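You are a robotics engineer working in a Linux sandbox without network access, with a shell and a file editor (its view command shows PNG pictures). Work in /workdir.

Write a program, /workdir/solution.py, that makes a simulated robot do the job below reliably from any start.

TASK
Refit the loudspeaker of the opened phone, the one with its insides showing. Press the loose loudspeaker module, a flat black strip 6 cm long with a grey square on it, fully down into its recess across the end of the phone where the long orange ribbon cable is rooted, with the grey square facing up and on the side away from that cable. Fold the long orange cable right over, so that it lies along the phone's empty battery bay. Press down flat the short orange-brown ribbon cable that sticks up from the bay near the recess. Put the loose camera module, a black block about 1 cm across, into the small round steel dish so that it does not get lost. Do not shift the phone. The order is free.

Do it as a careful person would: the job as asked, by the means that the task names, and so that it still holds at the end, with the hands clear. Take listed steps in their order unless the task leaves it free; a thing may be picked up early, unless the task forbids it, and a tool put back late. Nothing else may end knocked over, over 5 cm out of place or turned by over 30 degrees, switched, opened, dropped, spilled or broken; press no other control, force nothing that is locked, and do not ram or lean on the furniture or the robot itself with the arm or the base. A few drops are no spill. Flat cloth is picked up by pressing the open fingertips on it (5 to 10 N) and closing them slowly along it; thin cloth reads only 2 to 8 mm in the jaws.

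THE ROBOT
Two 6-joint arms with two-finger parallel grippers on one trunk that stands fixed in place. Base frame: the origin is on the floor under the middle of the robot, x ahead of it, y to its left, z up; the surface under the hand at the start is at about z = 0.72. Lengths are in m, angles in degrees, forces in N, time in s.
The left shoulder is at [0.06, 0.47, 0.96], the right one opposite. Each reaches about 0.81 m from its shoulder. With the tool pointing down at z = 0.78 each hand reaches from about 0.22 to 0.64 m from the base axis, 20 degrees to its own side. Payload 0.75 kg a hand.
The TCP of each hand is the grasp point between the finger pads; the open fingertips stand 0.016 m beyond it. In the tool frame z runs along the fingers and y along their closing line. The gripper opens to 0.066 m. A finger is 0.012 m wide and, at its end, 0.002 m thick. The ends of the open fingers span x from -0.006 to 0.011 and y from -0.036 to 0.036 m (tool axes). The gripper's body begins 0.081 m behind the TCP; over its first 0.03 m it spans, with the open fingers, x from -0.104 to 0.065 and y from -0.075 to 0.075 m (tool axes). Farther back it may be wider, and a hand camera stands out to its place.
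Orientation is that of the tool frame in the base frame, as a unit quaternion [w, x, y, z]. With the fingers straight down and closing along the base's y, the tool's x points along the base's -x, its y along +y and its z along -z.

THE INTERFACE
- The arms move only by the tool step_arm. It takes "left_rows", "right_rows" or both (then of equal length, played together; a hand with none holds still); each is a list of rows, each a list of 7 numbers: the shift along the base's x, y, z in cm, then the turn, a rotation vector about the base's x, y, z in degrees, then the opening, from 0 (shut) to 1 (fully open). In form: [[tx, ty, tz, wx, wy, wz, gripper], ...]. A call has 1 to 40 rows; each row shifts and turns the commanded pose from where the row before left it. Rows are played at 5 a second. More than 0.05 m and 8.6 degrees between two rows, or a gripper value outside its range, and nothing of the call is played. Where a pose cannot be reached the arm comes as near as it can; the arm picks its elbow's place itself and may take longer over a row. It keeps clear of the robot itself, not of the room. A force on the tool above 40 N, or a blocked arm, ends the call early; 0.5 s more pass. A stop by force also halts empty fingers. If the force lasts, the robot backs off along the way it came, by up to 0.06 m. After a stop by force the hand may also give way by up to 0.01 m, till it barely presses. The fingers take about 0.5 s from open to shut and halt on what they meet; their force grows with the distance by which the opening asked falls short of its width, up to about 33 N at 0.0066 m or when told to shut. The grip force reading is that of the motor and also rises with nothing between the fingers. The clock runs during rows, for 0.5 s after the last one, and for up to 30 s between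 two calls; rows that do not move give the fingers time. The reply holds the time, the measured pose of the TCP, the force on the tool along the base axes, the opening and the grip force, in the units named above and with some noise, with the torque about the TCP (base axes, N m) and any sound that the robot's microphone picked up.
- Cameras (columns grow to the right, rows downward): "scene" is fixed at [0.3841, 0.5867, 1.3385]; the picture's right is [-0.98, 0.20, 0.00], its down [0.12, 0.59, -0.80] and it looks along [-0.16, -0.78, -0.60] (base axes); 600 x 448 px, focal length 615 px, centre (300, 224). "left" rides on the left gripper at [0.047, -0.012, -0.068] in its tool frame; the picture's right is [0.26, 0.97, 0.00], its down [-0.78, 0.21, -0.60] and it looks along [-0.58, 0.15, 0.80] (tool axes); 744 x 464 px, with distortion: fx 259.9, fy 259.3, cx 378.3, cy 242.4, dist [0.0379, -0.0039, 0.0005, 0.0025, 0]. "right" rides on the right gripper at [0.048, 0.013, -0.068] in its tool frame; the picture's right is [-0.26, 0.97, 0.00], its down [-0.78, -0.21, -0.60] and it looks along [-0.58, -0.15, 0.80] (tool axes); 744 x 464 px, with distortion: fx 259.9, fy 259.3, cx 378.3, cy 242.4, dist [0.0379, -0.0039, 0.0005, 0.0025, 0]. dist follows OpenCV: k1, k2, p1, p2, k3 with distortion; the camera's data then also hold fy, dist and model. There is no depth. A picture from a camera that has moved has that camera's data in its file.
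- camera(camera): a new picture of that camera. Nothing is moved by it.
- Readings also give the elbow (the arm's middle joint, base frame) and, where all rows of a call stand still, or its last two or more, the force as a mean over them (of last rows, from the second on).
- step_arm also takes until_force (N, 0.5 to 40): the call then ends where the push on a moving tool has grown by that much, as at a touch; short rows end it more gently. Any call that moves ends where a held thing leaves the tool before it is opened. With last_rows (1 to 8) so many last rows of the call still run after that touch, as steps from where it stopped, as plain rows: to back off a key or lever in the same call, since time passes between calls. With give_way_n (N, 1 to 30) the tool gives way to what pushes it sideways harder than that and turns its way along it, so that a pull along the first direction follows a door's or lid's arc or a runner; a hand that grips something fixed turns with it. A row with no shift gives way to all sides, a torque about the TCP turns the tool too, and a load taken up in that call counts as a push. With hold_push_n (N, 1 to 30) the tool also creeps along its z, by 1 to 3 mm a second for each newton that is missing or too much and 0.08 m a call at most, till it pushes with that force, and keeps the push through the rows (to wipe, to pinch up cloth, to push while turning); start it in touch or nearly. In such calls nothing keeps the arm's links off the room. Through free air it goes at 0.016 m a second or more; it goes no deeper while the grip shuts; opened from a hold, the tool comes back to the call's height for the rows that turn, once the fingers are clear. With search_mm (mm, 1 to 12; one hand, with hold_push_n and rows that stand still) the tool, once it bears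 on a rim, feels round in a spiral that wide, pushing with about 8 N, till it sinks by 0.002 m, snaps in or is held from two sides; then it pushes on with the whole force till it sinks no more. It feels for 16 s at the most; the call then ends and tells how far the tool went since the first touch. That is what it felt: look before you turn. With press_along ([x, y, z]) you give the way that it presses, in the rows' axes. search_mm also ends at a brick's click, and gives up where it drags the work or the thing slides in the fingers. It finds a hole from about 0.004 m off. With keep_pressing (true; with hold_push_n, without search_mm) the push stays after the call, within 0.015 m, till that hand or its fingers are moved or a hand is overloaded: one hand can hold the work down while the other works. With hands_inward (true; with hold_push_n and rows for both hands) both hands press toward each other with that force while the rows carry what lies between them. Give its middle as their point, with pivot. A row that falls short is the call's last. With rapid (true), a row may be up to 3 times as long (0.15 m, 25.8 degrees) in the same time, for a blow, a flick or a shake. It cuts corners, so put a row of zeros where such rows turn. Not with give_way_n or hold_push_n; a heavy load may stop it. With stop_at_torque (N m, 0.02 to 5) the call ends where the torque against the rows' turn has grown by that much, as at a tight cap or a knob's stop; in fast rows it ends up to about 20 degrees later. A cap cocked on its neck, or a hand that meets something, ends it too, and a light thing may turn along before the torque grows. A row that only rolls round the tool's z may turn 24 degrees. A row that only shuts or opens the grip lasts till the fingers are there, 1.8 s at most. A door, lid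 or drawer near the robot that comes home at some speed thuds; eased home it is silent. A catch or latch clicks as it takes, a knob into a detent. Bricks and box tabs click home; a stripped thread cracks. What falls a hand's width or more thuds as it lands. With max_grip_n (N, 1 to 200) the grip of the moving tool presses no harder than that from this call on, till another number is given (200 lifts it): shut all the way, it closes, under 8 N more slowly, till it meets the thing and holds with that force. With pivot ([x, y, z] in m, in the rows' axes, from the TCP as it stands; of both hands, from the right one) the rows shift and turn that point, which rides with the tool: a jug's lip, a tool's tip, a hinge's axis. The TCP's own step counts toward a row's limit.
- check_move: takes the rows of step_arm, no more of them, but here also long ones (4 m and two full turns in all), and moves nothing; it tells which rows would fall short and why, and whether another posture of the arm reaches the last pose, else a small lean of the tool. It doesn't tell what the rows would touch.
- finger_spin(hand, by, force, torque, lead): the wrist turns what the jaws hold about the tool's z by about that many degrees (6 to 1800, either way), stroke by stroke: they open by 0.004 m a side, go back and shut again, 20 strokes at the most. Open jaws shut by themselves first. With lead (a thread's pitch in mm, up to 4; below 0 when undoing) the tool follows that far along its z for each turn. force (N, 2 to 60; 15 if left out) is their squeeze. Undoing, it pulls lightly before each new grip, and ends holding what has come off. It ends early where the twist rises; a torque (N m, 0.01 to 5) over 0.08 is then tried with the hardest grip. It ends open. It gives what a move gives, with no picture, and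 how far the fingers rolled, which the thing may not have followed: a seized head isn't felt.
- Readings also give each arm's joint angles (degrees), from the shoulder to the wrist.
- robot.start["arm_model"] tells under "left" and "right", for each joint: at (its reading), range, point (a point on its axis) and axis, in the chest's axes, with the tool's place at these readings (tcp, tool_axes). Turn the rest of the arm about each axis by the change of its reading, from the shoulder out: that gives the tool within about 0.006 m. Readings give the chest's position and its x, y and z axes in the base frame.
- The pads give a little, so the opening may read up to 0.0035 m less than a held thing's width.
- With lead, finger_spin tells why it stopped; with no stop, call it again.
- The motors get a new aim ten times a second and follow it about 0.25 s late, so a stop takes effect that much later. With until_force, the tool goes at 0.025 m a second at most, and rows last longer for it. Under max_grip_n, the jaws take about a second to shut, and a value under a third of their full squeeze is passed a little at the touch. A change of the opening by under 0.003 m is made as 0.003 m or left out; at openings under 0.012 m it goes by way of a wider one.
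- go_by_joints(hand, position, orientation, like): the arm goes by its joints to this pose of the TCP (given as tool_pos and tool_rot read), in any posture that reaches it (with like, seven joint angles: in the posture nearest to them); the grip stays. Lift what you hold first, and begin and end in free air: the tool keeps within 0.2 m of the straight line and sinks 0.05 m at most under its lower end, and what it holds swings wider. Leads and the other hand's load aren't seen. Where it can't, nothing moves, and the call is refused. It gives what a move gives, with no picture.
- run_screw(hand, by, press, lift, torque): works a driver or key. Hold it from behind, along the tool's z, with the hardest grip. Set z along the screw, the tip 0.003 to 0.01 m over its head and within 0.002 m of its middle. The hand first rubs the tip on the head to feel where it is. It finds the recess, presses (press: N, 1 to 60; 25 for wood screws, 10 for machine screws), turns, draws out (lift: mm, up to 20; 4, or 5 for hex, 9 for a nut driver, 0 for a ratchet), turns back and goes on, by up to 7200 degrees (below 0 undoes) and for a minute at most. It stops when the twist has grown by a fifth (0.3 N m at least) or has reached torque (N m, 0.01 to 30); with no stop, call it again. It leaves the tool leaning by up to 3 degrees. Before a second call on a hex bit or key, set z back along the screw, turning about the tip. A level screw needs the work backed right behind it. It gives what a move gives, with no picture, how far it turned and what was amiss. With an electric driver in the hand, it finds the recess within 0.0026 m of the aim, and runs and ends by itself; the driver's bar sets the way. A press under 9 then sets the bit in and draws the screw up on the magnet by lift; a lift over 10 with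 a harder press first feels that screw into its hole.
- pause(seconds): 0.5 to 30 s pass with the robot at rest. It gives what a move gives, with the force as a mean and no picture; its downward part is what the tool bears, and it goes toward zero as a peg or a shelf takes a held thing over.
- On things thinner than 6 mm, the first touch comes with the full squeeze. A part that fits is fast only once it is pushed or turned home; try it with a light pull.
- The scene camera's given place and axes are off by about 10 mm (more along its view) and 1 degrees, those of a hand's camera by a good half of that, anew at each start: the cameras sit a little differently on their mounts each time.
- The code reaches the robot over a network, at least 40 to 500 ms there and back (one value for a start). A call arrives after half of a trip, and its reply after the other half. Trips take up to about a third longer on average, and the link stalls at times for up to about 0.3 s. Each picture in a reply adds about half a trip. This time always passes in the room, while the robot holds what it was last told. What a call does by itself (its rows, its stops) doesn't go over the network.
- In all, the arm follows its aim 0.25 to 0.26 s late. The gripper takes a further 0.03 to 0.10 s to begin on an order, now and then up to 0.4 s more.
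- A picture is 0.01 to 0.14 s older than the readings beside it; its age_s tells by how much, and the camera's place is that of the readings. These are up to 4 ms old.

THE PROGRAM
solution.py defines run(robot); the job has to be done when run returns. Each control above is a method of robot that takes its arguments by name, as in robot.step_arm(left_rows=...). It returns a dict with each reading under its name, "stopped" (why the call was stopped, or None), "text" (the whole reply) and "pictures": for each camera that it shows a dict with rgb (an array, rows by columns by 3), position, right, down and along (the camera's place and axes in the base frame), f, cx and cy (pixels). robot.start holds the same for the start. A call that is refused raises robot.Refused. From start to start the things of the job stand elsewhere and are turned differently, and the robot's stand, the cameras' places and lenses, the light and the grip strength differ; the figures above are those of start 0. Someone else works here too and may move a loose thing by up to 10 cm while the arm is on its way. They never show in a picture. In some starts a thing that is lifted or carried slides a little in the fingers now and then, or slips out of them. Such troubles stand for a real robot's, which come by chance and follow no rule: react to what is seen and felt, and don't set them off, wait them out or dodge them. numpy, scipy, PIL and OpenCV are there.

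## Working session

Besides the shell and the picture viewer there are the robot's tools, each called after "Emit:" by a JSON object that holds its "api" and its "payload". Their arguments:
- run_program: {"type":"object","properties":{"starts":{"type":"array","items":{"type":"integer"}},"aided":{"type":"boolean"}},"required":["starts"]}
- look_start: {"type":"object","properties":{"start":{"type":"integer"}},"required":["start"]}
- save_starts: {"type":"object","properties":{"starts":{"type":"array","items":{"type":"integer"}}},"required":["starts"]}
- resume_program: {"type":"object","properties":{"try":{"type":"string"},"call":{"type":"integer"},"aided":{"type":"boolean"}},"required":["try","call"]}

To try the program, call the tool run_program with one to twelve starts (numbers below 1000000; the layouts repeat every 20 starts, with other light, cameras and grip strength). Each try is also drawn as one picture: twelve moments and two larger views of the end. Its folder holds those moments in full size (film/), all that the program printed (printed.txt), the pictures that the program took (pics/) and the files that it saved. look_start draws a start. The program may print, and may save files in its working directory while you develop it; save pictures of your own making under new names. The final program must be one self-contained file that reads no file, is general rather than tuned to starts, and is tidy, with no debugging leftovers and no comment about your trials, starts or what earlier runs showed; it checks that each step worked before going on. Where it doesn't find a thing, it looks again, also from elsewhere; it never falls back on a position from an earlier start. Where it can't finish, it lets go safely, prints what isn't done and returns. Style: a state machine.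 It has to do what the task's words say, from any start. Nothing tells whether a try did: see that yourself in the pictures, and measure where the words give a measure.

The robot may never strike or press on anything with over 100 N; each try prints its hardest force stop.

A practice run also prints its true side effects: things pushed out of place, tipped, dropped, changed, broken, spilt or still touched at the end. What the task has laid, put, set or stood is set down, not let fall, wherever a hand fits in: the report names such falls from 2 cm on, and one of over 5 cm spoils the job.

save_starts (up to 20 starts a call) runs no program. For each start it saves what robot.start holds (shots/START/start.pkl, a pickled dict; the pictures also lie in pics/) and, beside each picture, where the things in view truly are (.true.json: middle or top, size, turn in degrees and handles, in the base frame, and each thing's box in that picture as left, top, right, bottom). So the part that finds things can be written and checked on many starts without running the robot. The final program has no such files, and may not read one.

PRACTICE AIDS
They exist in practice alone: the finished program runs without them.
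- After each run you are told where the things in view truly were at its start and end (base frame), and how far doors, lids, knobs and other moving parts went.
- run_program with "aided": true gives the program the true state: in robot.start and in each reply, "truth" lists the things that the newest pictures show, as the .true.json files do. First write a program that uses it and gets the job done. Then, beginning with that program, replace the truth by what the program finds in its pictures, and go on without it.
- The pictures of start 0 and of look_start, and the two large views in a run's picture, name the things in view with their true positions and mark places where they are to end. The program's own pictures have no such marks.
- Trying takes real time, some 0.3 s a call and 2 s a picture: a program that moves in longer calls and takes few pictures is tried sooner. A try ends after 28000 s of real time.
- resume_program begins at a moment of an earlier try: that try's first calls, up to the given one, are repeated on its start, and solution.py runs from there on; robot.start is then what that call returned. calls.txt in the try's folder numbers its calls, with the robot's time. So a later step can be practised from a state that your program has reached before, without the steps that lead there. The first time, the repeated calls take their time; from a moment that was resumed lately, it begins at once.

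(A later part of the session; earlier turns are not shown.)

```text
truly, at the start (base frame, m): old loudspeaker module middle [0.437, 0.05, 0.722], turned -90.0 degrees; phone speaker seat top [0.292, -0.028, 0.722], turned -92.0 degrees; wide orange flat cable middle [0.325, -0.025, 0.742], turned to 60.0 degrees (shut 0.0, open 180.0); short brown flat cable middle [0.271, -0.002, 0.738], turned to 52.0 degrees (shut 0.0, open 100.0); front camera module middle [0.498, 0.033, 0.722], turned -122.0 degrees; steel screw dish middle [0.518, -0.062, 0.728], turned 79.0 degrees; swivel cap middle [0.385, 0.158, 0.728], turned to 0.0 degrees (shut 0.0, open 360.0); blue flux box middle [0.461, 0.244, 0.75], turned -46.0 degrees; precision screwdriver middle [0.339, 0.194, 0.726], turned -37.0 degrees; wide cable plug middle [0.339, -0.061, 0.791], turned to -11.0 degrees (shut -25.0, open 1.0); sim eject pin middle [0.367, 0.206, 0.72], turned -90.0 degrees; solder paste box middle [0.428, 0.263, 0.738], turned -115.0 degrees; white pry card middle [0.419, 0.163, 0.72], turned -90.0 degrees; navy tin lid middle [0.399, 0.283, 0.736], turned -90.0 degrees; ports drawer middle [0.499, -0.333, 0.839], slid to 0.0 (shut 0.0, open 0.105); ribbed pry tool middle [0.301, 0.235, 0.724], turned 171.0 degrees
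truly, at the end (base frame, m): old loudspeaker module middle [0.292, -0.028, 0.724], turned -92.0 degrees; phone speaker seat top [0.292, -0.028, 0.722], turned -92.0 degrees; wide orange flat cable middle [0.321, 0.001, 0.727], turned to 180.0 degrees (shut 0.0, open 180.0); short brown flat cable middle [0.271, 0.006, 0.723], turned to -0.0 degrees (shut 0.0, open 100.0); front camera module middle [0.556, 0.023, 0.726], turned -119.0 degrees; steel screw dish middle [0.553, 0.022, 0.728], turned 81.0 degrees; ports drawer middle [0.499, -0.333, 0.839], slid to 0.0 (shut 0.0, open 0.105); brackets drawer middle [0.499, -0.333, 0.788], slid to 0.0 (shut 0.0, open 0.105); small parts cabinet middle [0.495, -0.42, 0.798], turned 90.0 degrees; stickers box middle [0.473, 0.342, 0.754], turned -45.0 degrees; navy tin lid middle [0.399, 0.283, 0.736], turned -90.0 degrees; amber heat tape roll middle [0.433, 0.308, 0.74], turned -90.0 degrees; wipes box middle [0.502, 0.305, 0.761], turned -47.0 degrees; solder paste box middle [0.428, 0.263, 0.738], turned -115.0 degrees; clear parts tub middle [0.46, 0.298, 0.75], turned -46.0 degrees; blue flux box middle [0.461, 0.244, 0.75], turned -46.0 degrees
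truly, parts that move: wide orange flat cable turns from 0 (shut) to 180 (open) degrees: 60 at the start, 60 to 180 on the way, 180 at the end; short brown flat cable turns from 0 (shut) to 100 (open) degrees: 52 at the start, -0 to 52 on the way, -0 at the end; swivel cap turns from 0 (shut) to 360 (open) degrees: 0 at the start, 0 to 0 on the way, 0 at the end; wide cable plug turns from -25 (shut) to 1 (open) degrees: -11 at the start, -11 to -3.3 on the way, -3.3 at the end; ports drawer slides from 0 (shut) to 105 (open) mm: 0 at the start, 0 to 0 on the way, 0 at the end; screen cleaner spray trigger turns from 0 (shut) to 20 (open) degrees: -0 at the start, -0 to -0 on the way, -0 at the end; wide cable middle turns from -25 (shut) to 1 (open) degrees: -7.1 at the start, -7.1 to 1 on the way, 1 at the end; brackets drawer slides from 0 (shut) to 105 (open) mm: 0 at the start, 0 to 0 on the way, 0 at the end
drop_module: the dish is not where it was
All done.

start 106: the program ran to its end; ended at 483 s after 229 calls; force stops 0; side effects: none; picture: runs/047_start106/film.png
truly, at the start (base frame, m): old loudspeaker module middle [0.437, 0.05, 0.722], turned -90.0 degrees; phone speaker seat top [0.292, -0.028, 0.722], turned -92.0 degrees; wide orange flat cable middle [0.325, -0.025, 0.742], turned to 60.0 degrees (shut 0.0, open 180.0); short brown flat cable middle [0.271, -0.002, 0.738], turned to 52.0 degrees (shut 0.0, open 100.0); front camera module middle [0.481, -0.086, 0.722], turned -17.0 degrees; steel screw dish middle [0.532, 0.048, 0.728], turned 58.0 degrees; wide cable plug middle [0.339, -0.061, 0.791], turned to -11.0 degrees (shut -25.0, open 1.0); wide cable middle middle [0.332, -0.042, 0.768], turned to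 -7.1 degrees (shut -25.0, open 1.0); old phone battery pull tab middle [0.386, -0.144, 0.722], turned to -9.0 degrees (shut -9.0, open 180.0); old phone battery middle [0.358, -0.116, 0.722], turned -136.0 degrees; old phone battery lead middle [0.38, -0.065, 0.723], turned to -0.1 degrees (shut -10.0, open 170.0); new phone battery lead middle [0.517, -0.201, 0.723], turned to -0.1 degrees (shut -10.0, open 170.0); new phone battery pull tab middle [0.567, -0.141, 0.722], turned to -9.0 degrees (shut -9.0, open 180.0); new phone battery middle [0.568, -0.18, 0.722], turned 0.0 degrees; swivel cap middle [0.385, 0.158, 0.728], turned to 0.0 degrees (shut 0.0, open 360.0); precision screwdriver middle [0.339, 0.194, 0.726], turned -37.0 degrees
truly, at the end (base frame, m): old loudspeaker module middle [0.293, -0.028, 0.724], turned -91.0 degrees; phone speaker seat top [0.292, -0.028, 0.722], turned -92.0 degrees; wide orange flat cable middle [0.321, 0.001, 0.727], turned to 180.0 degrees (shut 0.0, open 180.0); short brown flat cable middle [0.271, 0.006, 0.723], turned to -0.0 degrees (shut 0.0, open 100.0); front camera module middle [0.531, 0.049, 0.726], turned -30.0 degrees; steel screw dish middle [0.532, 0.049, 0.728], turned 58.0 degrees; screen cleaner spray trigger middle [0.409, 0.475, 0.9], turned to -0.0 degrees (shut 0.0, open 20.0); small parts cabinet middle [0.495, -0.42, 0.798], turned 90.0 degrees; screen cleaner spray middle [0.44, 0.475, 0.832], turned 0.0 degrees; amber heat tape roll middle [0.433, 0.308, 0.74], turned -90.0 degrees; solder paste box middle [0.428, 0.263, 0.738], turned -115.0 degrees; clear parts tub middle [0.46, 0.298, 0.75], turned -46.0 degrees; blue flux box middle [0.461, 0.244, 0.75], turned -46.0 degrees; black pry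 card middle [0.389, 0.283, 0.72], turned -90.0 degrees; alcohol pump dish middle [0.55, 0.465, 0.805], slid to -0.0 (shut 0.0, open 0.004); swivel cap middle [0.385, 0.158, 0.728], turned to 0.0 degrees (shut 0.0, open 360.0)
truly, parts that move: wide orange flat cable turns from 0 (shut) to 180 (open) degrees: 60 at the start, 60 to 180 on the way, 180 at the end; short brown flat cable turns from 0 (shut) to 100 (open) degrees: 52 at the start, -0 to 52 on the way, -0 at the end; wide cable plug turns from -25 (shut) to 1 (open) degrees: -11 at the start, -11 to -3.3 on the way, -3.3 at the end; wide cable middle turns from -25 (shut) to 1 (open) degrees: -7.1 at the start, -7.1 to 1 on the way, 1 at the end; old phone battery pull tab turns from -9 (shut) to 180 (open) degrees: -9 at the start, -9 to -9 on the way, -9 at the end; old phone battery lead turns from -10 (shut) to 170 (open) degrees: -0.1 at the start, -0.1 to -0.1 on the way, -0.1 at the end; new phone battery lead turns from -10 (shut) to 170 (open) degrees: -0.1 at the start, -0.1 to -0.1 on the way, -0.1 at the end; new phone battery pull tab turns from -9 (shut) to 180 (open) degrees: -9 at the start, -9 to -9 on the way, -9 at the end
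All done.

start 107: the program ran to its end; ended at 486 s after 206 calls; force stops 0; side effects: none; picture: runs/047_start107/film.png
truly, at the start (base frame, m): old loudspeaker module middle [0.487, 0.05, 0.722], turned -90.0 degrees; phone speaker seat top [0.342, -0.028, 0.722], turned -92.0 degrees; wide orange flat cable middle [0.375, -0.025, 0.742], turned to 60.0 degrees (shut 0.0, open 180.0); short brown flat cable middle [0.321, -0.002, 0.738], turned to 52.0 degrees (shut 0.0, open 100.0); front camera module middle [0.415, 0.019, 0.722], turned 119.0 degrees; steel screw dish middle [0.524, -0.124, 0.728], turned 141.0 degrees; wide cable plug middle [0.389, -0.062, 0.791], turned to -11.0 degrees (shut -25.0, open 1.0); wide cable middle middle [0.382, -0.042, 0.768], turned to -7.1 degrees (shut -25.0, open 1.0); old phone battery middle [0.408, -0.116, 0.722], turned -136.0 degrees; old phone battery pull tab middle [0.436, -0.144, 0.722], turned to -9.0 degrees (shut -9.0, open 180.0); ports drawer middle [0.549, -0.333, 0.839], slid to 0.0 (shut 0.0, open 0.105); old phone battery lead middle [0.43, -0.065, 0.723], turned to -0.1 degrees (shut -10.0, open 170.0); brackets drawer middle [0.549, -0.333, 0.788], slid to 0.0 (shut 0.0, open 0.105); new phone battery lead middle [0.567, -0.201, 0.723], turned to -0.1 degrees (shut -10.0, open 170.0); fine tweezer leaf middle [0.335, 0.168, 0.724], turned to 8.2 degrees (shut 0.0, open 8.0); fine tweezers middle [0.343, 0.175, 0.724], turned 1.0 degrees
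truly, at the end (base frame, m): old loudspeaker module middle [0.343, -0.027, 0.724], turned -91.0 degrees; phone speaker seat top [0.342, -0.028, 0.722], turned -92.0 degrees; wide orange flat cable middle [0.371, 0.001, 0.727], turned to 180.0 degrees (shut 0.0, open 180.0); short brown flat cable middle [0.321, 0.006, 0.723], turned to -0.0 degrees (shut 0.0, open 100.0); front camera module middle [0.527, -0.124, 0.726], turned 119.0 degrees; steel screw dish middle [0.524, -0.124, 0.728], turned 141.0 degrees; ports drawer middle [0.549, -0.333, 0.839], slid to 0.0 (shut 0.0, open 0.105); old blue toothbrush middle [0.347, 0.304, 0.727], turned -90.0 degrees; navy tin lid middle [0.449, 0.283, 0.736], turned -90.0 degrees; small parts cabinet middle [0.545, -0.42, 0.798], turned 90.0 degrees; brackets drawer middle [0.549, -0.333, 0.788], slid to 0.0 (shut 0.0, open 0.105); amber heat tape roll middle [0.483, 0.308, 0.74], turned -90.0 degrees; ribbed pry tool middle [0.351, 0.235, 0.724], turned 171.0 degrees; solder paste box middle [0.478, 0.263, 0.738], turned -115.0 degrees; black pry card middle [0.439, 0.283, 0.72], turned -90.0 degrees; stickers box middle [0.523, 0.342, 0.754], turned -45.0 degrees
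truly, parts that move: wide orange flat cable turns from 0 (shut) to 180 (open) degrees: 60 at the start, 60 to 180 on the way, 180 at the end; short brown flat cable turns from 0 (shut) to 100 (open) degrees: 52 at the start, -0 to 52 on the way, -0 at the end; wide cable plug turns from -25 (shut) to 1 (open) degrees: -11 at the start, -11 to -3.3 on the way, -3.3 at the end; wide cable middle turns from -25 (shut) to 1 (open) degrees: -7.1 at the start, -7.1 to 1 on the way, 1 at the end; old phone battery pull tab turns from -9 (shut) to 180 (open) degrees: -9 at the start, -9 to -9 on the way, -9 at the end; ports drawer slides from 0 (shut) to 105 (open) mm: 0 at the start, 0 to 0 on the way, 0 at the end; old phone battery lead turns from -10 (shut) to 170 (open) degrees: -0.1 at the start, -0.1 to -0.1 on the way, -0.1 at the end; brackets drawer slides from 0 (shut) to 105 (open) mm: 0 at the start, 0 to 0 on the way, 0 at the end
All done.
```

View /workdir/runs/047_start99/film.png

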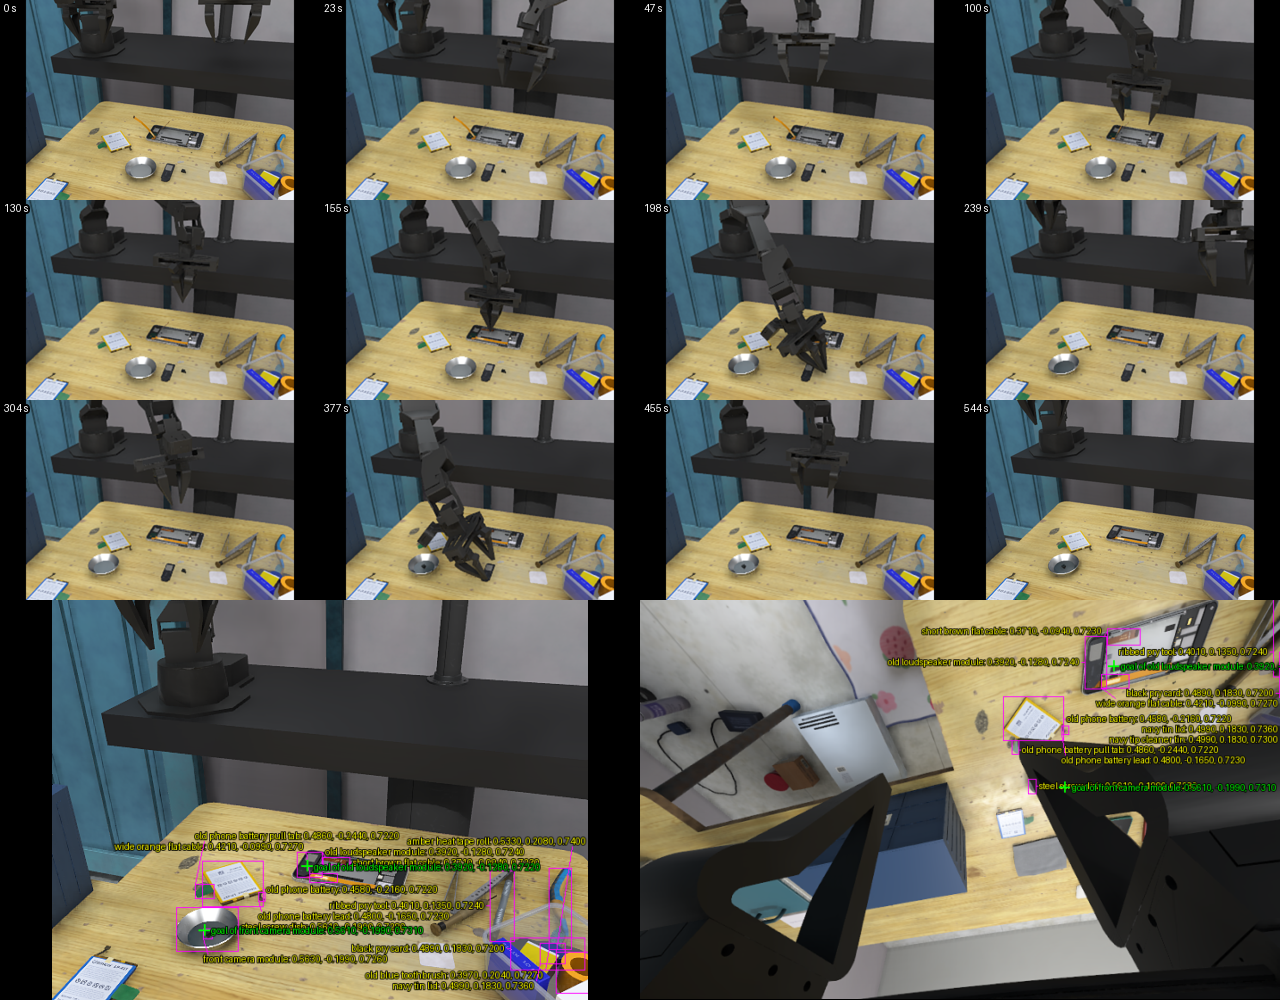

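View /workdir/runs/047_start105/film.png

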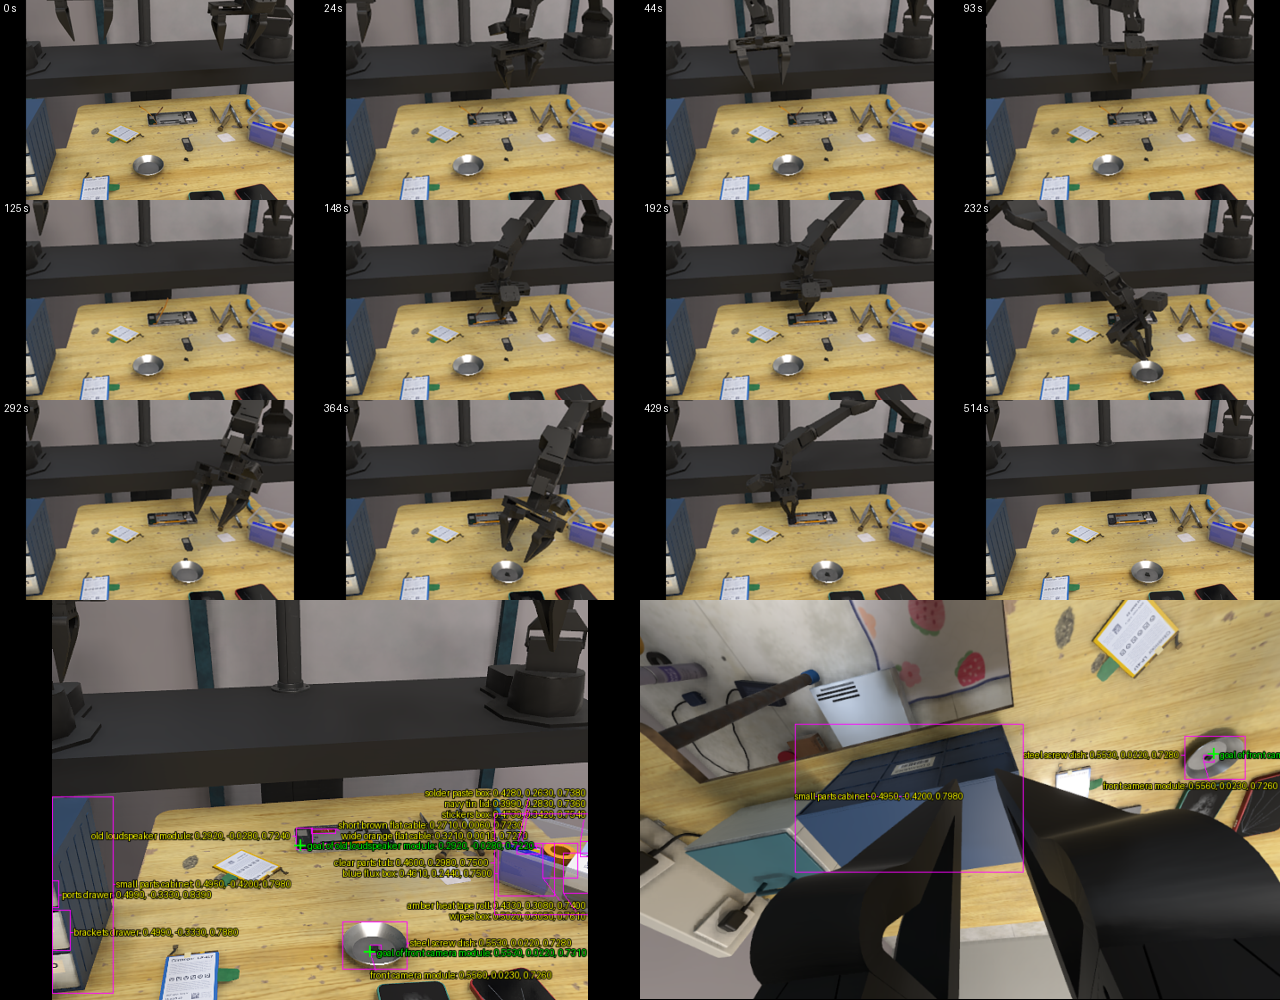

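```bash
cd /workdir; ls runs/047_start99 runs/047_start99/film; ls runs/047_start99/pics | wc -l; cat runs/047_start99/printed.txt; head -5 runs/047_start99/calls.txt; df -h . | tail -1
```

```text
runs/047_start99:
calls.txt
film
film.png
pics
printed.txt
solution.py

runs/047_start99/film:
00_0s.png
01_23s.png
02_47s.png
03_100s.png
04_130s.png
05_155s.png
06_198s.png
07_239s.png
08_304s.png
09_377s.png
10_455s.png
11_544s.png
134
drop_module: the dish is not where it was
All done.
1 1.8 s go_by_joints
2 2.9 s go_by_joints
3 5.6 s step_arm
4 7.4 s step_arm
5 7.6 s camera
/dev/vda        252G   12G   71G  14% /
```

Emit:
{"api": "run_program", "payload": {"starts": [108,109,110,111,112,113,114,115,116,117,118,119]}}

```text
start 108: the program ran to its end; ended at 396 s after 184 calls; force stops 0; side effects: none; picture: runs/048_start108/film.png
truly, at the start (base frame, m): old loudspeaker module middle [0.437, 0.15, 0.722], turned -90.0 degrees; phone speaker seat top [0.292, 0.072, 0.722], turned -92.0 degrees; wide orange flat cable middle [0.325, 0.075, 0.742], turned to 60.0 degrees (shut 0.0, open 180.0); short brown flat cable middle [0.271, 0.098, 0.738], turned to 52.0 degrees (shut 0.0, open 100.0); front camera module middle [0.37, 0.223, 0.722], turned -48.0 degrees; steel screw dish middle [0.512, 0.058, 0.728], turned 149.0 degrees; wide cable plug middle [0.339, 0.039, 0.791], turned to -11.0 degrees (shut -25.0, open 1.0); wide cable middle middle [0.332, 0.058, 0.768], turned to -7.1 degrees (shut -25.0, open 1.0); old phone battery middle [0.358, -0.016, 0.722], turned -136.0 degrees; old phone battery pull tab middle [0.386, -0.044, 0.722], turned to -9.0 degrees (shut -9.0, open 180.0); old phone battery lead middle [0.38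, 0.035, 0.723], turned to -0.1 degrees (shut -10.0, open 170.0); screen cleaner spray trigger middle [0.409, 0.575, 0.9], turned to -0.0 degrees (shut 0.0, open 20.0); opened phone middle [0.296, 0.133, 0.724], turned -92.0 degrees; ports drawer middle [0.499, -0.233, 0.839], slid to 0.0 (shut 0.0, open 0.105); navy tin lid middle [0.399, 0.383, 0.736], turned -90.0 degrees; blue flux box middle [0.461, 0.344, 0.75], turned -46.0 degrees
truly, at the end (base frame, m): old loudspeaker module middle [0.293, 0.071, 0.724], turned -92.0 degrees; phone speaker seat top [0.292, 0.072, 0.722], turned -92.0 degrees; wide orange flat cable middle [0.321, 0.101, 0.727], turned to 180.0 degrees (shut 0.0, open 180.0); short brown flat cable middle [0.271, 0.105, 0.723], turned to -0.0 degrees (shut 0.0, open 100.0); front camera module middle [0.513, 0.056, 0.726], turned 118.0 degrees; steel screw dish middle [0.512, 0.058, 0.728], turned 149.0 degrees; cameras drawer middle [0.499, -0.32, 0.839], slid to 0.0 (shut 0.0, open 0.105); speakers drawer middle [0.499, -0.407, 0.839], slid to 0.0 (shut 0.0, open 0.105); ports drawer middle [0.499, -0.233, 0.839], slid to 0.0 (shut 0.0, open 0.105); small parts cabinet middle [0.495, -0.32, 0.798], turned 90.0 degrees; trays drawer middle [0.499, -0.32, 0.788], slid to 0.0 (shut 0.0, open 0.105); screen cleaner spray trigger middle [0.409, 0.575, 0.9], turned to -0.0 degrees (shut 0.0, open 20.0); brackets drawer middle [0.499, -0.233, 0.788], slid to 0.0 (shut 0.0, open 0.105); blue flux box middle [0.461, 0.344, 0.75], turned -46.0 degrees; solder paste box middle [0.428, 0.364, 0.738], turned -115.0 degrees; precision screwdriver middle [0.338, 0.294, 0.726], turned -37.0 degrees
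truly, parts that move: wide orange flat cable turns from 0 (shut) to 180 (open) degrees: 60 at the start, 60 to 180 on the way, 180 at the end; short brown flat cable turns from 0 (shut) to 100 (open) degrees: 52 at the start, -0 to 52 on the way, -0 at the end; wide cable plug turns from -25 (shut) to 1 (open) degrees: -11 at the start, -11 to -3.3 on the way, -3.3 at the end; wide cable middle turns from -25 (shut) to 1 (open) degrees: -7.1 at the start, -7.1 to 1 on the way, 1 at the end; old phone battery pull tab turns from -9 (shut) to 180 (open) degrees: -9 at the start, -9 to -9 on the way, -9 at the end; old phone battery lead turns from -10 (shut) to 170 (open) degrees: -0.1 at the start, -0.1 to -0.1 on the way, -0.1 at the end; screen cleaner spray trigger turns from 0 (shut) to 20 (open) degrees: -0 at the start, -0 to -0 on the way, -0 at the end; ports drawer slides from 0 (shut) to 105 (open) mm: 0 at the start, 0 to 0 on the way, 0 at the end
All done.

start 109: the program ran to its end; ended at 355 s after 185 calls; force stops 0; side effects: none; picture: runs/048_start109/film.png
truly, at the start (base frame, m): old loudspeaker module middle [0.487, 0.15, 0.722], turned -90.0 degrees; phone speaker seat top [0.342, 0.072, 0.722], turned -92.0 degrees; wide orange flat cable middle [0.375, 0.075, 0.742], turned to 60.0 degrees (shut 0.0, open 180.0); short brown flat cable middle [0.321, 0.098, 0.738], turned to 52.0 degrees (shut 0.0, open 100.0); front camera module middle [0.505, 0.085, 0.722], turned 143.0 degrees; steel screw dish middle [0.546, 0.026, 0.728], turned 25.0 degrees; blue flux box middle [0.511, 0.344, 0.75], turned -46.0 degrees; navy tin lid middle [0.449, 0.383, 0.736], turned -90.0 degrees; solder paste box middle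 [0.478, 0.364, 0.738], turned -115.0 degrees; navy tip cleaner tin middle [0.449, 0.383, 0.73], turned -90.0 degrees; precision screwdriver middle [0.388, 0.294, 0.726], turned -37.0 degrees; sim eject pin middle [0.417, 0.306, 0.72], turned -90.0 degrees; amber heat tape roll middle [0.483, 0.408, 0.74], turned -90.0 degrees; screen cleaner spray trigger middle [0.459, 0.575, 0.9], turned to -0.0 degrees (shut 0.0, open 20.0); swivel cap middle [0.435, 0.259, 0.728], turned to 0.0 degrees (shut 0.0, open 360.0); ribbed pry tool middle [0.351, 0.335, 0.724], turned 171.0 degrees
truly, at the end (base frame, m): old loudspeaker module middle [0.343, 0.071, 0.724], turned -92.0 degrees; phone speaker seat top [0.342, 0.072, 0.722], turned -92.0 degrees; wide orange flat cable middle [0.371, 0.101, 0.727], turned to 180.0 degrees (shut 0.0, open 180.0); short brown flat cable middle [0.321, 0.106, 0.723], turned to -0.0 degrees (shut 0.0, open 100.0); front camera module middle [0.549, 0.025, 0.726], turned -151.0 degrees; steel screw dish middle [0.546, 0.026, 0.728], turned 25.0 degrees; small parts cabinet middle [0.545, -0.32, 0.798], turned 90.0 degrees; screen cleaner spray trigger middle [0.459, 0.575, 0.9], turned to -0.0 degrees (shut 0.0, open 20.0); perforated tweezer leaf middle [0.341, 0.307, 0.726], turned to 1.7 degrees (shut 0.0, open 2.0); ribbed pry tool middle [0.351, 0.335, 0.724], turned 171.0 degrees; precision screwdriver middle [0.388, 0.294, 0.726], turned -37.0 degrees; perforated tweezers middle [0.333, 0.312, 0.723], turned 147.0 degrees; fine tweezers middle [0.343, 0.275, 0.724], turned 1.0 degrees; navy tin lid middle [0.449, 0.383, 0.736], turned -90.0 degrees; old blue toothbrush middle [0.347, 0.404, 0.727], turned -90.0 degrees; sim eject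 pin middle [0.417, 0.306, 0.72], turned -90.0 degrees
truly, parts that move: wide orange flat cable turns from 0 (shut) to 180 (open) degrees: 60 at the start, 60 to 180 on the way, 180 at the end; short brown flat cable turns from 0 (shut) to 100 (open) degrees: 52 at the start, -0 to 52 on the way, -0 at the end; screen cleaner spray trigger turns from 0 (shut) to 20 (open) degrees: -0 at the start, -0 to -0 on the way, -0 at the end; swivel cap turns from 0 (shut) to 360 (open) degrees: 0 at the start, 0 to 0 on the way, 0 at the end; perforated tweezer leaf turns from 0 (shut) to 2 (open) degrees: 1.7 at the start, 1.7 to 1.7 on the way, 1.7 at the end; wide cable plug turns from -25 (shut) to 1 (open) degrees: -11 at the start, -11 to -3.3 on the way, -3.3 at the end; fine tweezer leaf turns from 0 (shut) to 8 (open) degrees: 8.2 at the start, 8.2 to 8.2 on the way, 8.2 at the end; wide cable middle turns from -25 (shut) to 1 (open) degrees: -7.1 at the start, -7.1 to 1 on the way, 1 at the end
All done.

start 110: the program ran to its end; ended at 418 s after 180 calls; force stops 0; side effects: none; picture: runs/048_start110/film.png
truly, at the start (base frame, m): old loudspeaker module middle [0.487, 0.0, 0.722], turned -90.0 degrees; phone speaker seat top [0.342, -0.078, 0.722], turned -92.0 degrees; wide orange flat cable middle [0.375, -0.075, 0.742], turned to 60.0 degrees (shut 0.0, open 180.0); short brown flat cable middle [0.321, -0.052, 0.738], turned to 52.0 degrees (shut 0.0, open 100.0); front camera module middle [0.463, 0.077, 0.722], turned -9.0 degrees; steel screw dish middle [0.527, -0.136, 0.728], turned -83.0 degrees; wide cable plug middle [0.389, -0.112, 0.791], turned to -11.0 degrees (shut -25.0, open 1.0); fine tweezer leaf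 middle [0.335, 0.118, 0.724], turned to 8.2 degrees (shut 0.0, open 8.0); fine tweezers middle [0.343, 0.125, 0.724], turned 1.0 degrees; wide cable middle middle [0.382, -0.092, 0.768], turned to -7.1 degrees (shut -25.0, open 1.0); precision screwdriver middle [0.389, 0.144, 0.726], turned -37.0 degrees; perforated tweezer leaf middle [0.341, 0.157, 0.726], turned to 1.7 degrees (shut 0.0, open 2.0); swivel cap middle [0.435, 0.108, 0.728], turned to 0.0 degrees (shut 0.0, open 360.0); opened phone middle [0.346, -0.017, 0.724], turned -92.0 degrees; perforated tweezers middle [0.333, 0.162, 0.723], turned 147.0 degrees; ribbed pry tool middle [0.351, 0.185, 0.724], turned 171.0 degrees
truly, at the end (base frame, m): old loudspeaker module middle [0.343, -0.079, 0.724], turned -92.0 degrees; phone speaker seat top [0.342, -0.078, 0.722], turned -92.0 degrees; wide orange flat cable middle [0.371, -0.049, 0.727], turned to 180.0 degrees (shut 0.0, open 180.0); short brown flat cable middle [0.321, -0.044, 0.723], turned to -0.0 degrees (shut 0.0, open 100.0); front camera module middle [0.529, -0.135, 0.726], turned 5.0 degrees; steel screw dish middle [0.528, -0.135, 0.728], turned -83.0 degrees; old blue toothbrush middle [0.347, 0.254, 0.727], turned -90.0 degrees; solder paste box middle [0.478, 0.213, 0.738], turned -115.0 degrees; small parts cabinet middle [0.545, -0.47, 0.798], turned 90.0 degrees; clear parts tub middle [0.51, 0.248, 0.75], turned -46.0 degrees; ribbed pry tool middle [0.351, 0.185, 0.724], turned 171.0 degrees; blue flux box middle [0.511, 0.194, 0.75], turned -46.0 degrees; old phone battery pull tab middle [0.436, -0.194, 0.722], turned to -9.0 degrees (shut -9.0, open 180.0); perforated tweezer leaf middle [0.341, 0.157, 0.726], turned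 to 1.7 degrees (shut 0.0, open 2.0); perforated tweezers middle [0.333, 0.162, 0.723], turned 147.0 degrees; old phone battery middle [0.408, -0.166, 0.722], turned -136.0 degrees
truly, parts that move: wide orange flat cable turns from 0 (shut) to 180 (open) degrees: 60 at the start, 60 to 180 on the way, 180 at the end; short brown flat cable turns from 0 (shut) to 100 (open) degrees: 52 at the start, -0 to 52 on the way, -0 at the end; wide cable plug turns from -25 (shut) to 1 (open) degrees: -11 at the start, -11 to -3.3 on the way, -3.3 at the end; fine tweezer leaf turns from 0 (shut) to 8 (open) degrees: 8.2 at the start, 8.2 to 8.2 on the way, 8.2 at the end; wide cable middle turns from -25 (shut) to 1 (open) degrees: -7.1 at the start, -7.1 to 1 on the way, 1 at the end; perforated tweezer leaf turns from 0 (shut) to 2 (open) degrees: 1.7 at the start, 1.7 to 1.7 on the way, 1.7 at the end; swivel cap turns from 0 (shut) to 360 (open) degrees: 0 at the start, 0 to 0 on the way, 0 at the end; old phone battery lead turns from -10 (shut) to 170 (open) degrees: -0.1 at the start, -0.1 to -0.1 on the way, -0.1 at the end
insert_speaker: the left arm did not get there: stopped in row 17 (left hand): the held thing left the tool; the commanded pose is now the measured one
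All done.

start 111: the program ran to its end; ended at 414 s after 194 calls; force stops 0; side effects: none; picture: runs/048_start111/film.png
truly, at the start (base frame, m): old loudspeaker module middle [0.487, 0.0, 0.722], turned -90.0 degrees; phone speaker seat top [0.342, -0.078, 0.722], turned -92.0 degrees; wide orange flat cable middle [0.375, -0.075, 0.742], turned to 60.0 degrees (shut 0.0, open 180.0); short brown flat cable middle [0.321, -0.052, 0.738], turned to 52.0 degrees (shut 0.0, open 100.0); front camera module middle [0.473, 0.073, 0.722], turned 47.0 degrees; steel screw dish middle [0.589, -0.099, 0.728], turned 161.0 degrees; wide cable plug middle [0.389, -0.112, 0.791], turned to -11.0 degrees (shut -25.0, open 1.0); fine tweezer leaf middle [0.335, 0.118, 0.724], turned to 8.2 degrees (shut 0.0, open 8.0); fine tweezers middle [0.343, 0.125, 0.724], turned 1.0 degrees; perforated tweezer leaf middle [0.341, 0.157, 0.726], turned to 1.7 degrees (shut 0.0, open 2.0); perforated tweezers middle [0.333, 0.162, 0.723], turned 147.0 degrees; precision screwdriver middle [0.389, 0.144, 0.726], turned -37.0 degrees; ribbed pry tool middle [0.351, 0.185, 0.724], turned 171.0 degrees; wide cable middle middle [0.382, -0.092, 0.768], turned to -7.1 degrees (shut -25.0, open 1.0); swivel cap middle [0.435, 0.108, 0.728], turned to 0.0 degrees (shut 0.0, open 360.0); sim eject pin middle [0.417, 0.156, 0.72], turned -90.0 degrees
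truly, at the end (base frame, m): old loudspeaker module middle [0.343, -0.078, 0.724], turned -92.0 degrees; phone speaker seat top [0.342, -0.078, 0.722], turned -92.0 degrees; wide orange flat cable middle [0.371, -0.049, 0.727], turned to 180.0 degrees (shut 0.0, open 180.0); short brown flat cable middle [0.321, -0.044, 0.723], turned to -0.0 degrees (shut 0.0, open 100.0); front camera module middle [0.588, -0.099, 0.726], turned 30.0 degrees; steel screw dish middle [0.59, -0.098, 0.728], turned 161.0 degrees; ports drawer middle [0.549, -0.383, 0.839], slid to 0.0 (shut 0.0, open 0.105); cameras drawer middle [0.549, -0.47, 0.839], slid to 0.0 (shut 0.0, open 0.105); brackets drawer middle [0.549, -0.383, 0.788], slid to 0.0 (shut 0.0, open 0.105); old blue toothbrush middle [0.347, 0.254, 0.727], turned -90.0 degrees; small parts cabinet middle [0.545, -0.47, 0.798], turned 90.0 degrees; trays drawer middle [0.549, -0.47, 0.788], slid to 0.0 (shut 0.0, open 0.105); clear parts tub middle [0.51, 0.248, 0.75], turned -46.0 degrees; ribbed pry tool middle [0.351, 0.185, 0.724], turned 171.0 degrees; old phone battery pull tab middle [0.436, -0.194, 0.722], turned to -9.0 degrees (shut -9.0, open 180.0); blue flux box middle [0.511, 0.194, 0.75], turned -46.0 degrees
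truly, parts that move: wide orange flat cable turns from 0 (shut) to 180 (open) degrees: 60 at the start, 60 to 180 on the way, 180 at the end; short brown flat cable turns from 0 (shut) to 100 (open) degrees: 52 at the start, -0 to 52 on the way, -0 at the end; wide cable plug turns from -25 (shut) to 1 (open) degrees: -11 at the start, -11 to -3.3 on the way, -3.3 at the end; fine tweezer leaf turns from 0 (shut) to 8 (open) degrees: 8.2 at the start, 8.2 to 8.2 on the way, 8.2 at the end; perforated tweezer leaf turns from 0 (shut) to 2 (open) degrees: 1.7 at the start, 1.7 to 1.7 on the way, 1.7 at the end; wide cable middle turns from -25 (shut) to 1 (open) degrees: -7.1 at the start, -7.1 to 1 on the way, 1 at the end; swivel cap turns from 0 (shut) to 360 (open) degrees: 0 at the start, 0 to 0 on the way, 0 at the end; screen cleaner spray trigger turns from 0 (shut) to 20 (open) degrees: -0 at the start, -0 to -0 on the way, -0 at the end
All done.

start 112: the program ran to its end; ended at 454 s after 208 calls; force stops 0; side effects: none; picture: runs/048_start112/film.png
truly, at the start (base frame, m): old loudspeaker module middle [0.437, 0.1, 0.722], turned -90.0 degrees; phone speaker seat top [0.292, 0.022, 0.722], turned -92.0 degrees; wide orange flat cable middle [0.325, 0.025, 0.742], turned to 60.0 degrees (shut 0.0, open 180.0); front camera module middle [0.405, 0.081, 0.722], turned 10.0 degrees; steel screw dish middle [0.466, -0.075, 0.728], turned -178.0 degrees; wide cable plug middle [0.339, -0.011, 0.791], turned to -11.0 degrees (shut -25.0, open 1.0); wide cable middle middle [0.332, 0.008, 0.768], turned to -7.1 degrees (shut -25.0, open 1.0); old phone battery middle [0.358, -0.066, 0.722], turned -136.0 degrees; old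 phone battery pull tab middle [0.386, -0.094, 0.722], turned to -9.0 degrees (shut -9.0, open 180.0); old phone battery lead middle [0.38, -0.015, 0.723], turned to -0.1 degrees (shut -10.0, open 170.0); swivel cap middle [0.385, 0.208, 0.728], turned to 0.0 degrees (shut 0.0, open 360.0); precision screwdriver middle [0.339, 0.244, 0.726], turned -37.0 degrees; white pry card middle [0.419, 0.213, 0.72], turned -90.0 degrees; small steel bracket middle [0.392, 0.12, 0.72], turned -90.0 degrees; sim eject pin middle [0.367, 0.256, 0.72], turned -90.0 degrees; blue flux box middle [0.461, 0.294, 0.75], turned -46.0 degrees
truly, at the end (base frame, m): old loudspeaker module middle [0.292, 0.021, 0.724], turned -92.0 degrees; phone speaker seat top [0.292, 0.022, 0.722], turned -92.0 degrees; wide orange flat cable middle [0.321, 0.051, 0.727], turned to 180.0 degrees (shut 0.0, open 180.0); short brown flat cable middle [0.271, 0.056, 0.723], turned to -0.0 degrees (shut 0.0, open 100.0); front camera module middle [0.467, -0.074, 0.726], turned 0.0 degrees; steel screw dish middle [0.466, -0.075, 0.728], turned -178.0 degrees; ports drawer middle [0.499, -0.283, 0.839], slid to 0.0 (shut 0.0, open 0.105); small parts cabinet middle [0.495, -0.37, 0.798], turned 90.0 degrees; brackets drawer middle [0.499, -0.283, 0.788], slid to 0.0 (shut 0.0, open 0.105); ribbed pry tool middle [0.301, 0.285, 0.724], turned 171.0 degrees; old blue toothbrush middle [0.297, 0.354, 0.727], turned -90.0 degrees; precision screwdriver middle [0.339, 0.244, 0.726], turned -37.0 degrees; sim eject pin middle [0.367, 0.256, 0.72], turned -90.0 degrees; perforated tweezer leaf middle [0.291, 0.257, 0.726], turned to 1.7 degrees (shut 0.0, open 2.0); perforated tweezers middle [0.283, 0.262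, 0.723], turned 147.0 degrees; swivel cap middle [0.385, 0.208, 0.728], turned to 0.0 degrees (shut 0.0, open 360.0)
truly, parts that move: wide orange flat cable turns from 0 (shut) to 180 (open) degrees: 60 at the start, 60 to 180 on the way, 180 at the end; wide cable plug turns from -25 (shut) to 1 (open) degrees: -11 at the start, -11 to -3.3 on the way, -3.3 at the end; wide cable middle turns from -25 (shut) to 1 (open) degrees: -7.1 at the start, -7.1 to 1 on the way, 1 at the end; old phone battery pull tab turns from -9 (shut) to 180 (open) degrees: -9 at the start, -9 to -9 on the way, -9 at the end; old phone battery lead turns from -10 (shut) to 170 (open) degrees: -0.1 at the start, -0.1 to -0.1 on the way, -0.1 at the end; swivel cap turns from 0 (shut) to 360 (open) degrees: 0 at the start, 0 to 0 on the way, 0 at the end; ports drawer slides from 0 (shut) to 105 (open) mm: 0 at the start, 0 to 0 on the way, 0 at the end; new phone battery lead turns from -10 (shut) to 170 (open) degrees: -0.1 at the start, -0.1 to -0.1 on the way, -0.1 at the end
pick_module: the camera module is not where it was
All done.

start 113: the program ran to its end; ended at 459 s after 188 calls; force stops 0; side effects: none; picture: runs/048_start113/film.png
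truly, at the start (base frame, m): old loudspeaker module middle [0.437, 0.05, 0.722], turned -90.0 degrees; phone speaker seat top [0.292, -0.028, 0.722], turned -92.0 degrees; wide orange flat cable middle [0.325, -0.025, 0.742], turned to 60.0 degrees (shut 0.0, open 180.0); short brown flat cable middle [0.271, -0.002, 0.738], turned to 52.0 degrees (shut 0.0, open 100.0); front camera module middle [0.471, -0.078, 0.722], turned 130.0 degrees; steel screw dish middle [0.556, -0.092, 0.728], turned -10.0 degrees; ports drawer middle [0.499, -0.333, 0.839], slid to 0.0 (shut 0.0, open 0.105); brackets drawer middle [0.499, -0.333, 0.788], slid to 0.0 (shut 0.0, open 0.105); swivel cap middle [0.385, 0.159, 0.728], turned to 0.0 degrees (shut 0.0, open 360.0); precision screwdriver middle [0.338, 0.194, 0.726], turned -37.0 degrees; blue flux box middle [0.461, 0.244, 0.75], turned -46.0 degrees; white pry card middle [0.419, 0.163, 0.72], turned -90.0 degrees; small parts cabinet middle [0.495, -0.42, 0.798], turned 90.0 degrees; sim eject pin middle [0.367, 0.206, 0.72], turned -90.0 degrees; solder paste box middle [0.428, 0.264, 0.738], turned -115.0 degrees; trays drawer middle [0.499, -0.42, 0.788], slid to 0.0 (shut 0.0, open 0.105)
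truly, at the end (base frame, m): old loudspeaker module middle [0.293, -0.028, 0.724], turned -91.0 degrees; phone speaker seat top [0.292, -0.027, 0.722], turned -92.0 degrees; wide orange flat cable middle [0.321, 0.002, 0.727], turned to 180.0 degrees (shut 0.0, open 180.0); short brown flat cable middle [0.271, 0.006, 0.723], turned to -0.0 degrees (shut 0.0, open 100.0); front camera module middle [0.561, -0.092, 0.726], turned 179.0 degrees; steel screw dish middle [0.556, -0.092, 0.728], turned -10.0 degrees; ports drawer middle [0.499, -0.333, 0.839], slid to 0.0 (shut 0.0, open 0.105); brackets drawer middle [0.499, -0.333, 0.788], slid to 0.0 (shut 0.0, open 0.105); small parts cabinet middle [0.495, -0.42, 0.798], turned 90.0 degrees; trays drawer middle [0.499, -0.42, 0.788], slid to 0.0 (shut 0.0, open 0.105); wipes box middle [0.502, 0.305, 0.761], turned -47.0 degrees; solder paste box middle [0.428, 0.264, 0.738], turned -115.0 degrees; clear parts tub middle [0.46, 0.298, 0.75], turned -46.0 degrees; blue flux box middle [0.461, 0.244, 0.75], turned -46.0 degrees; old blue toothbrush middle [0.297, 0.304, 0.727], turned -90.0 degrees; black pry card middle [0.389, 0.283, 0.72], turned -90.0 degrees
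truly, parts that move: wide orange flat cable turns from 0 (shut) to 180 (open) degrees: 60 at the start, 60 to 180 on the way, 180 at the end; short brown flat cable turns from 0 (shut) to 100 (open) degrees: 52 at the start, -0 to 52 on the way, -0 at the end; ports drawer slides from 0 (shut) to 105 (open) mm: 0 at the start, 0 to 0 on the way, 0 at the end; brackets drawer slides from 0 (shut) to 105 (open) mm: 0 at the start, 0 to 0 on the way, 0 at the end; swivel cap turns from 0 (shut) to 360 (open) degrees: 0 at the start, 0 to 0 on the way, 0 at the end; trays drawer slides from 0 (shut) to 105 (open) mm: 0 at the start, 0 to 0 on the way, 0 at the end; screen cleaner spray trigger turns from 0 (shut) to 20 (open) degrees: -0 at the start, -0 to -0 on the way, -0 at the end; scrap drawer slides from 0 (shut) to 105 (open) mm: 0 at the start, 0 to 0 on the way, 0 at the end
All done.

start 114: the program ran to its end; ended at 475 s after 220 calls; force stops 0; side effects: none; picture: runs/048_start114/film.png
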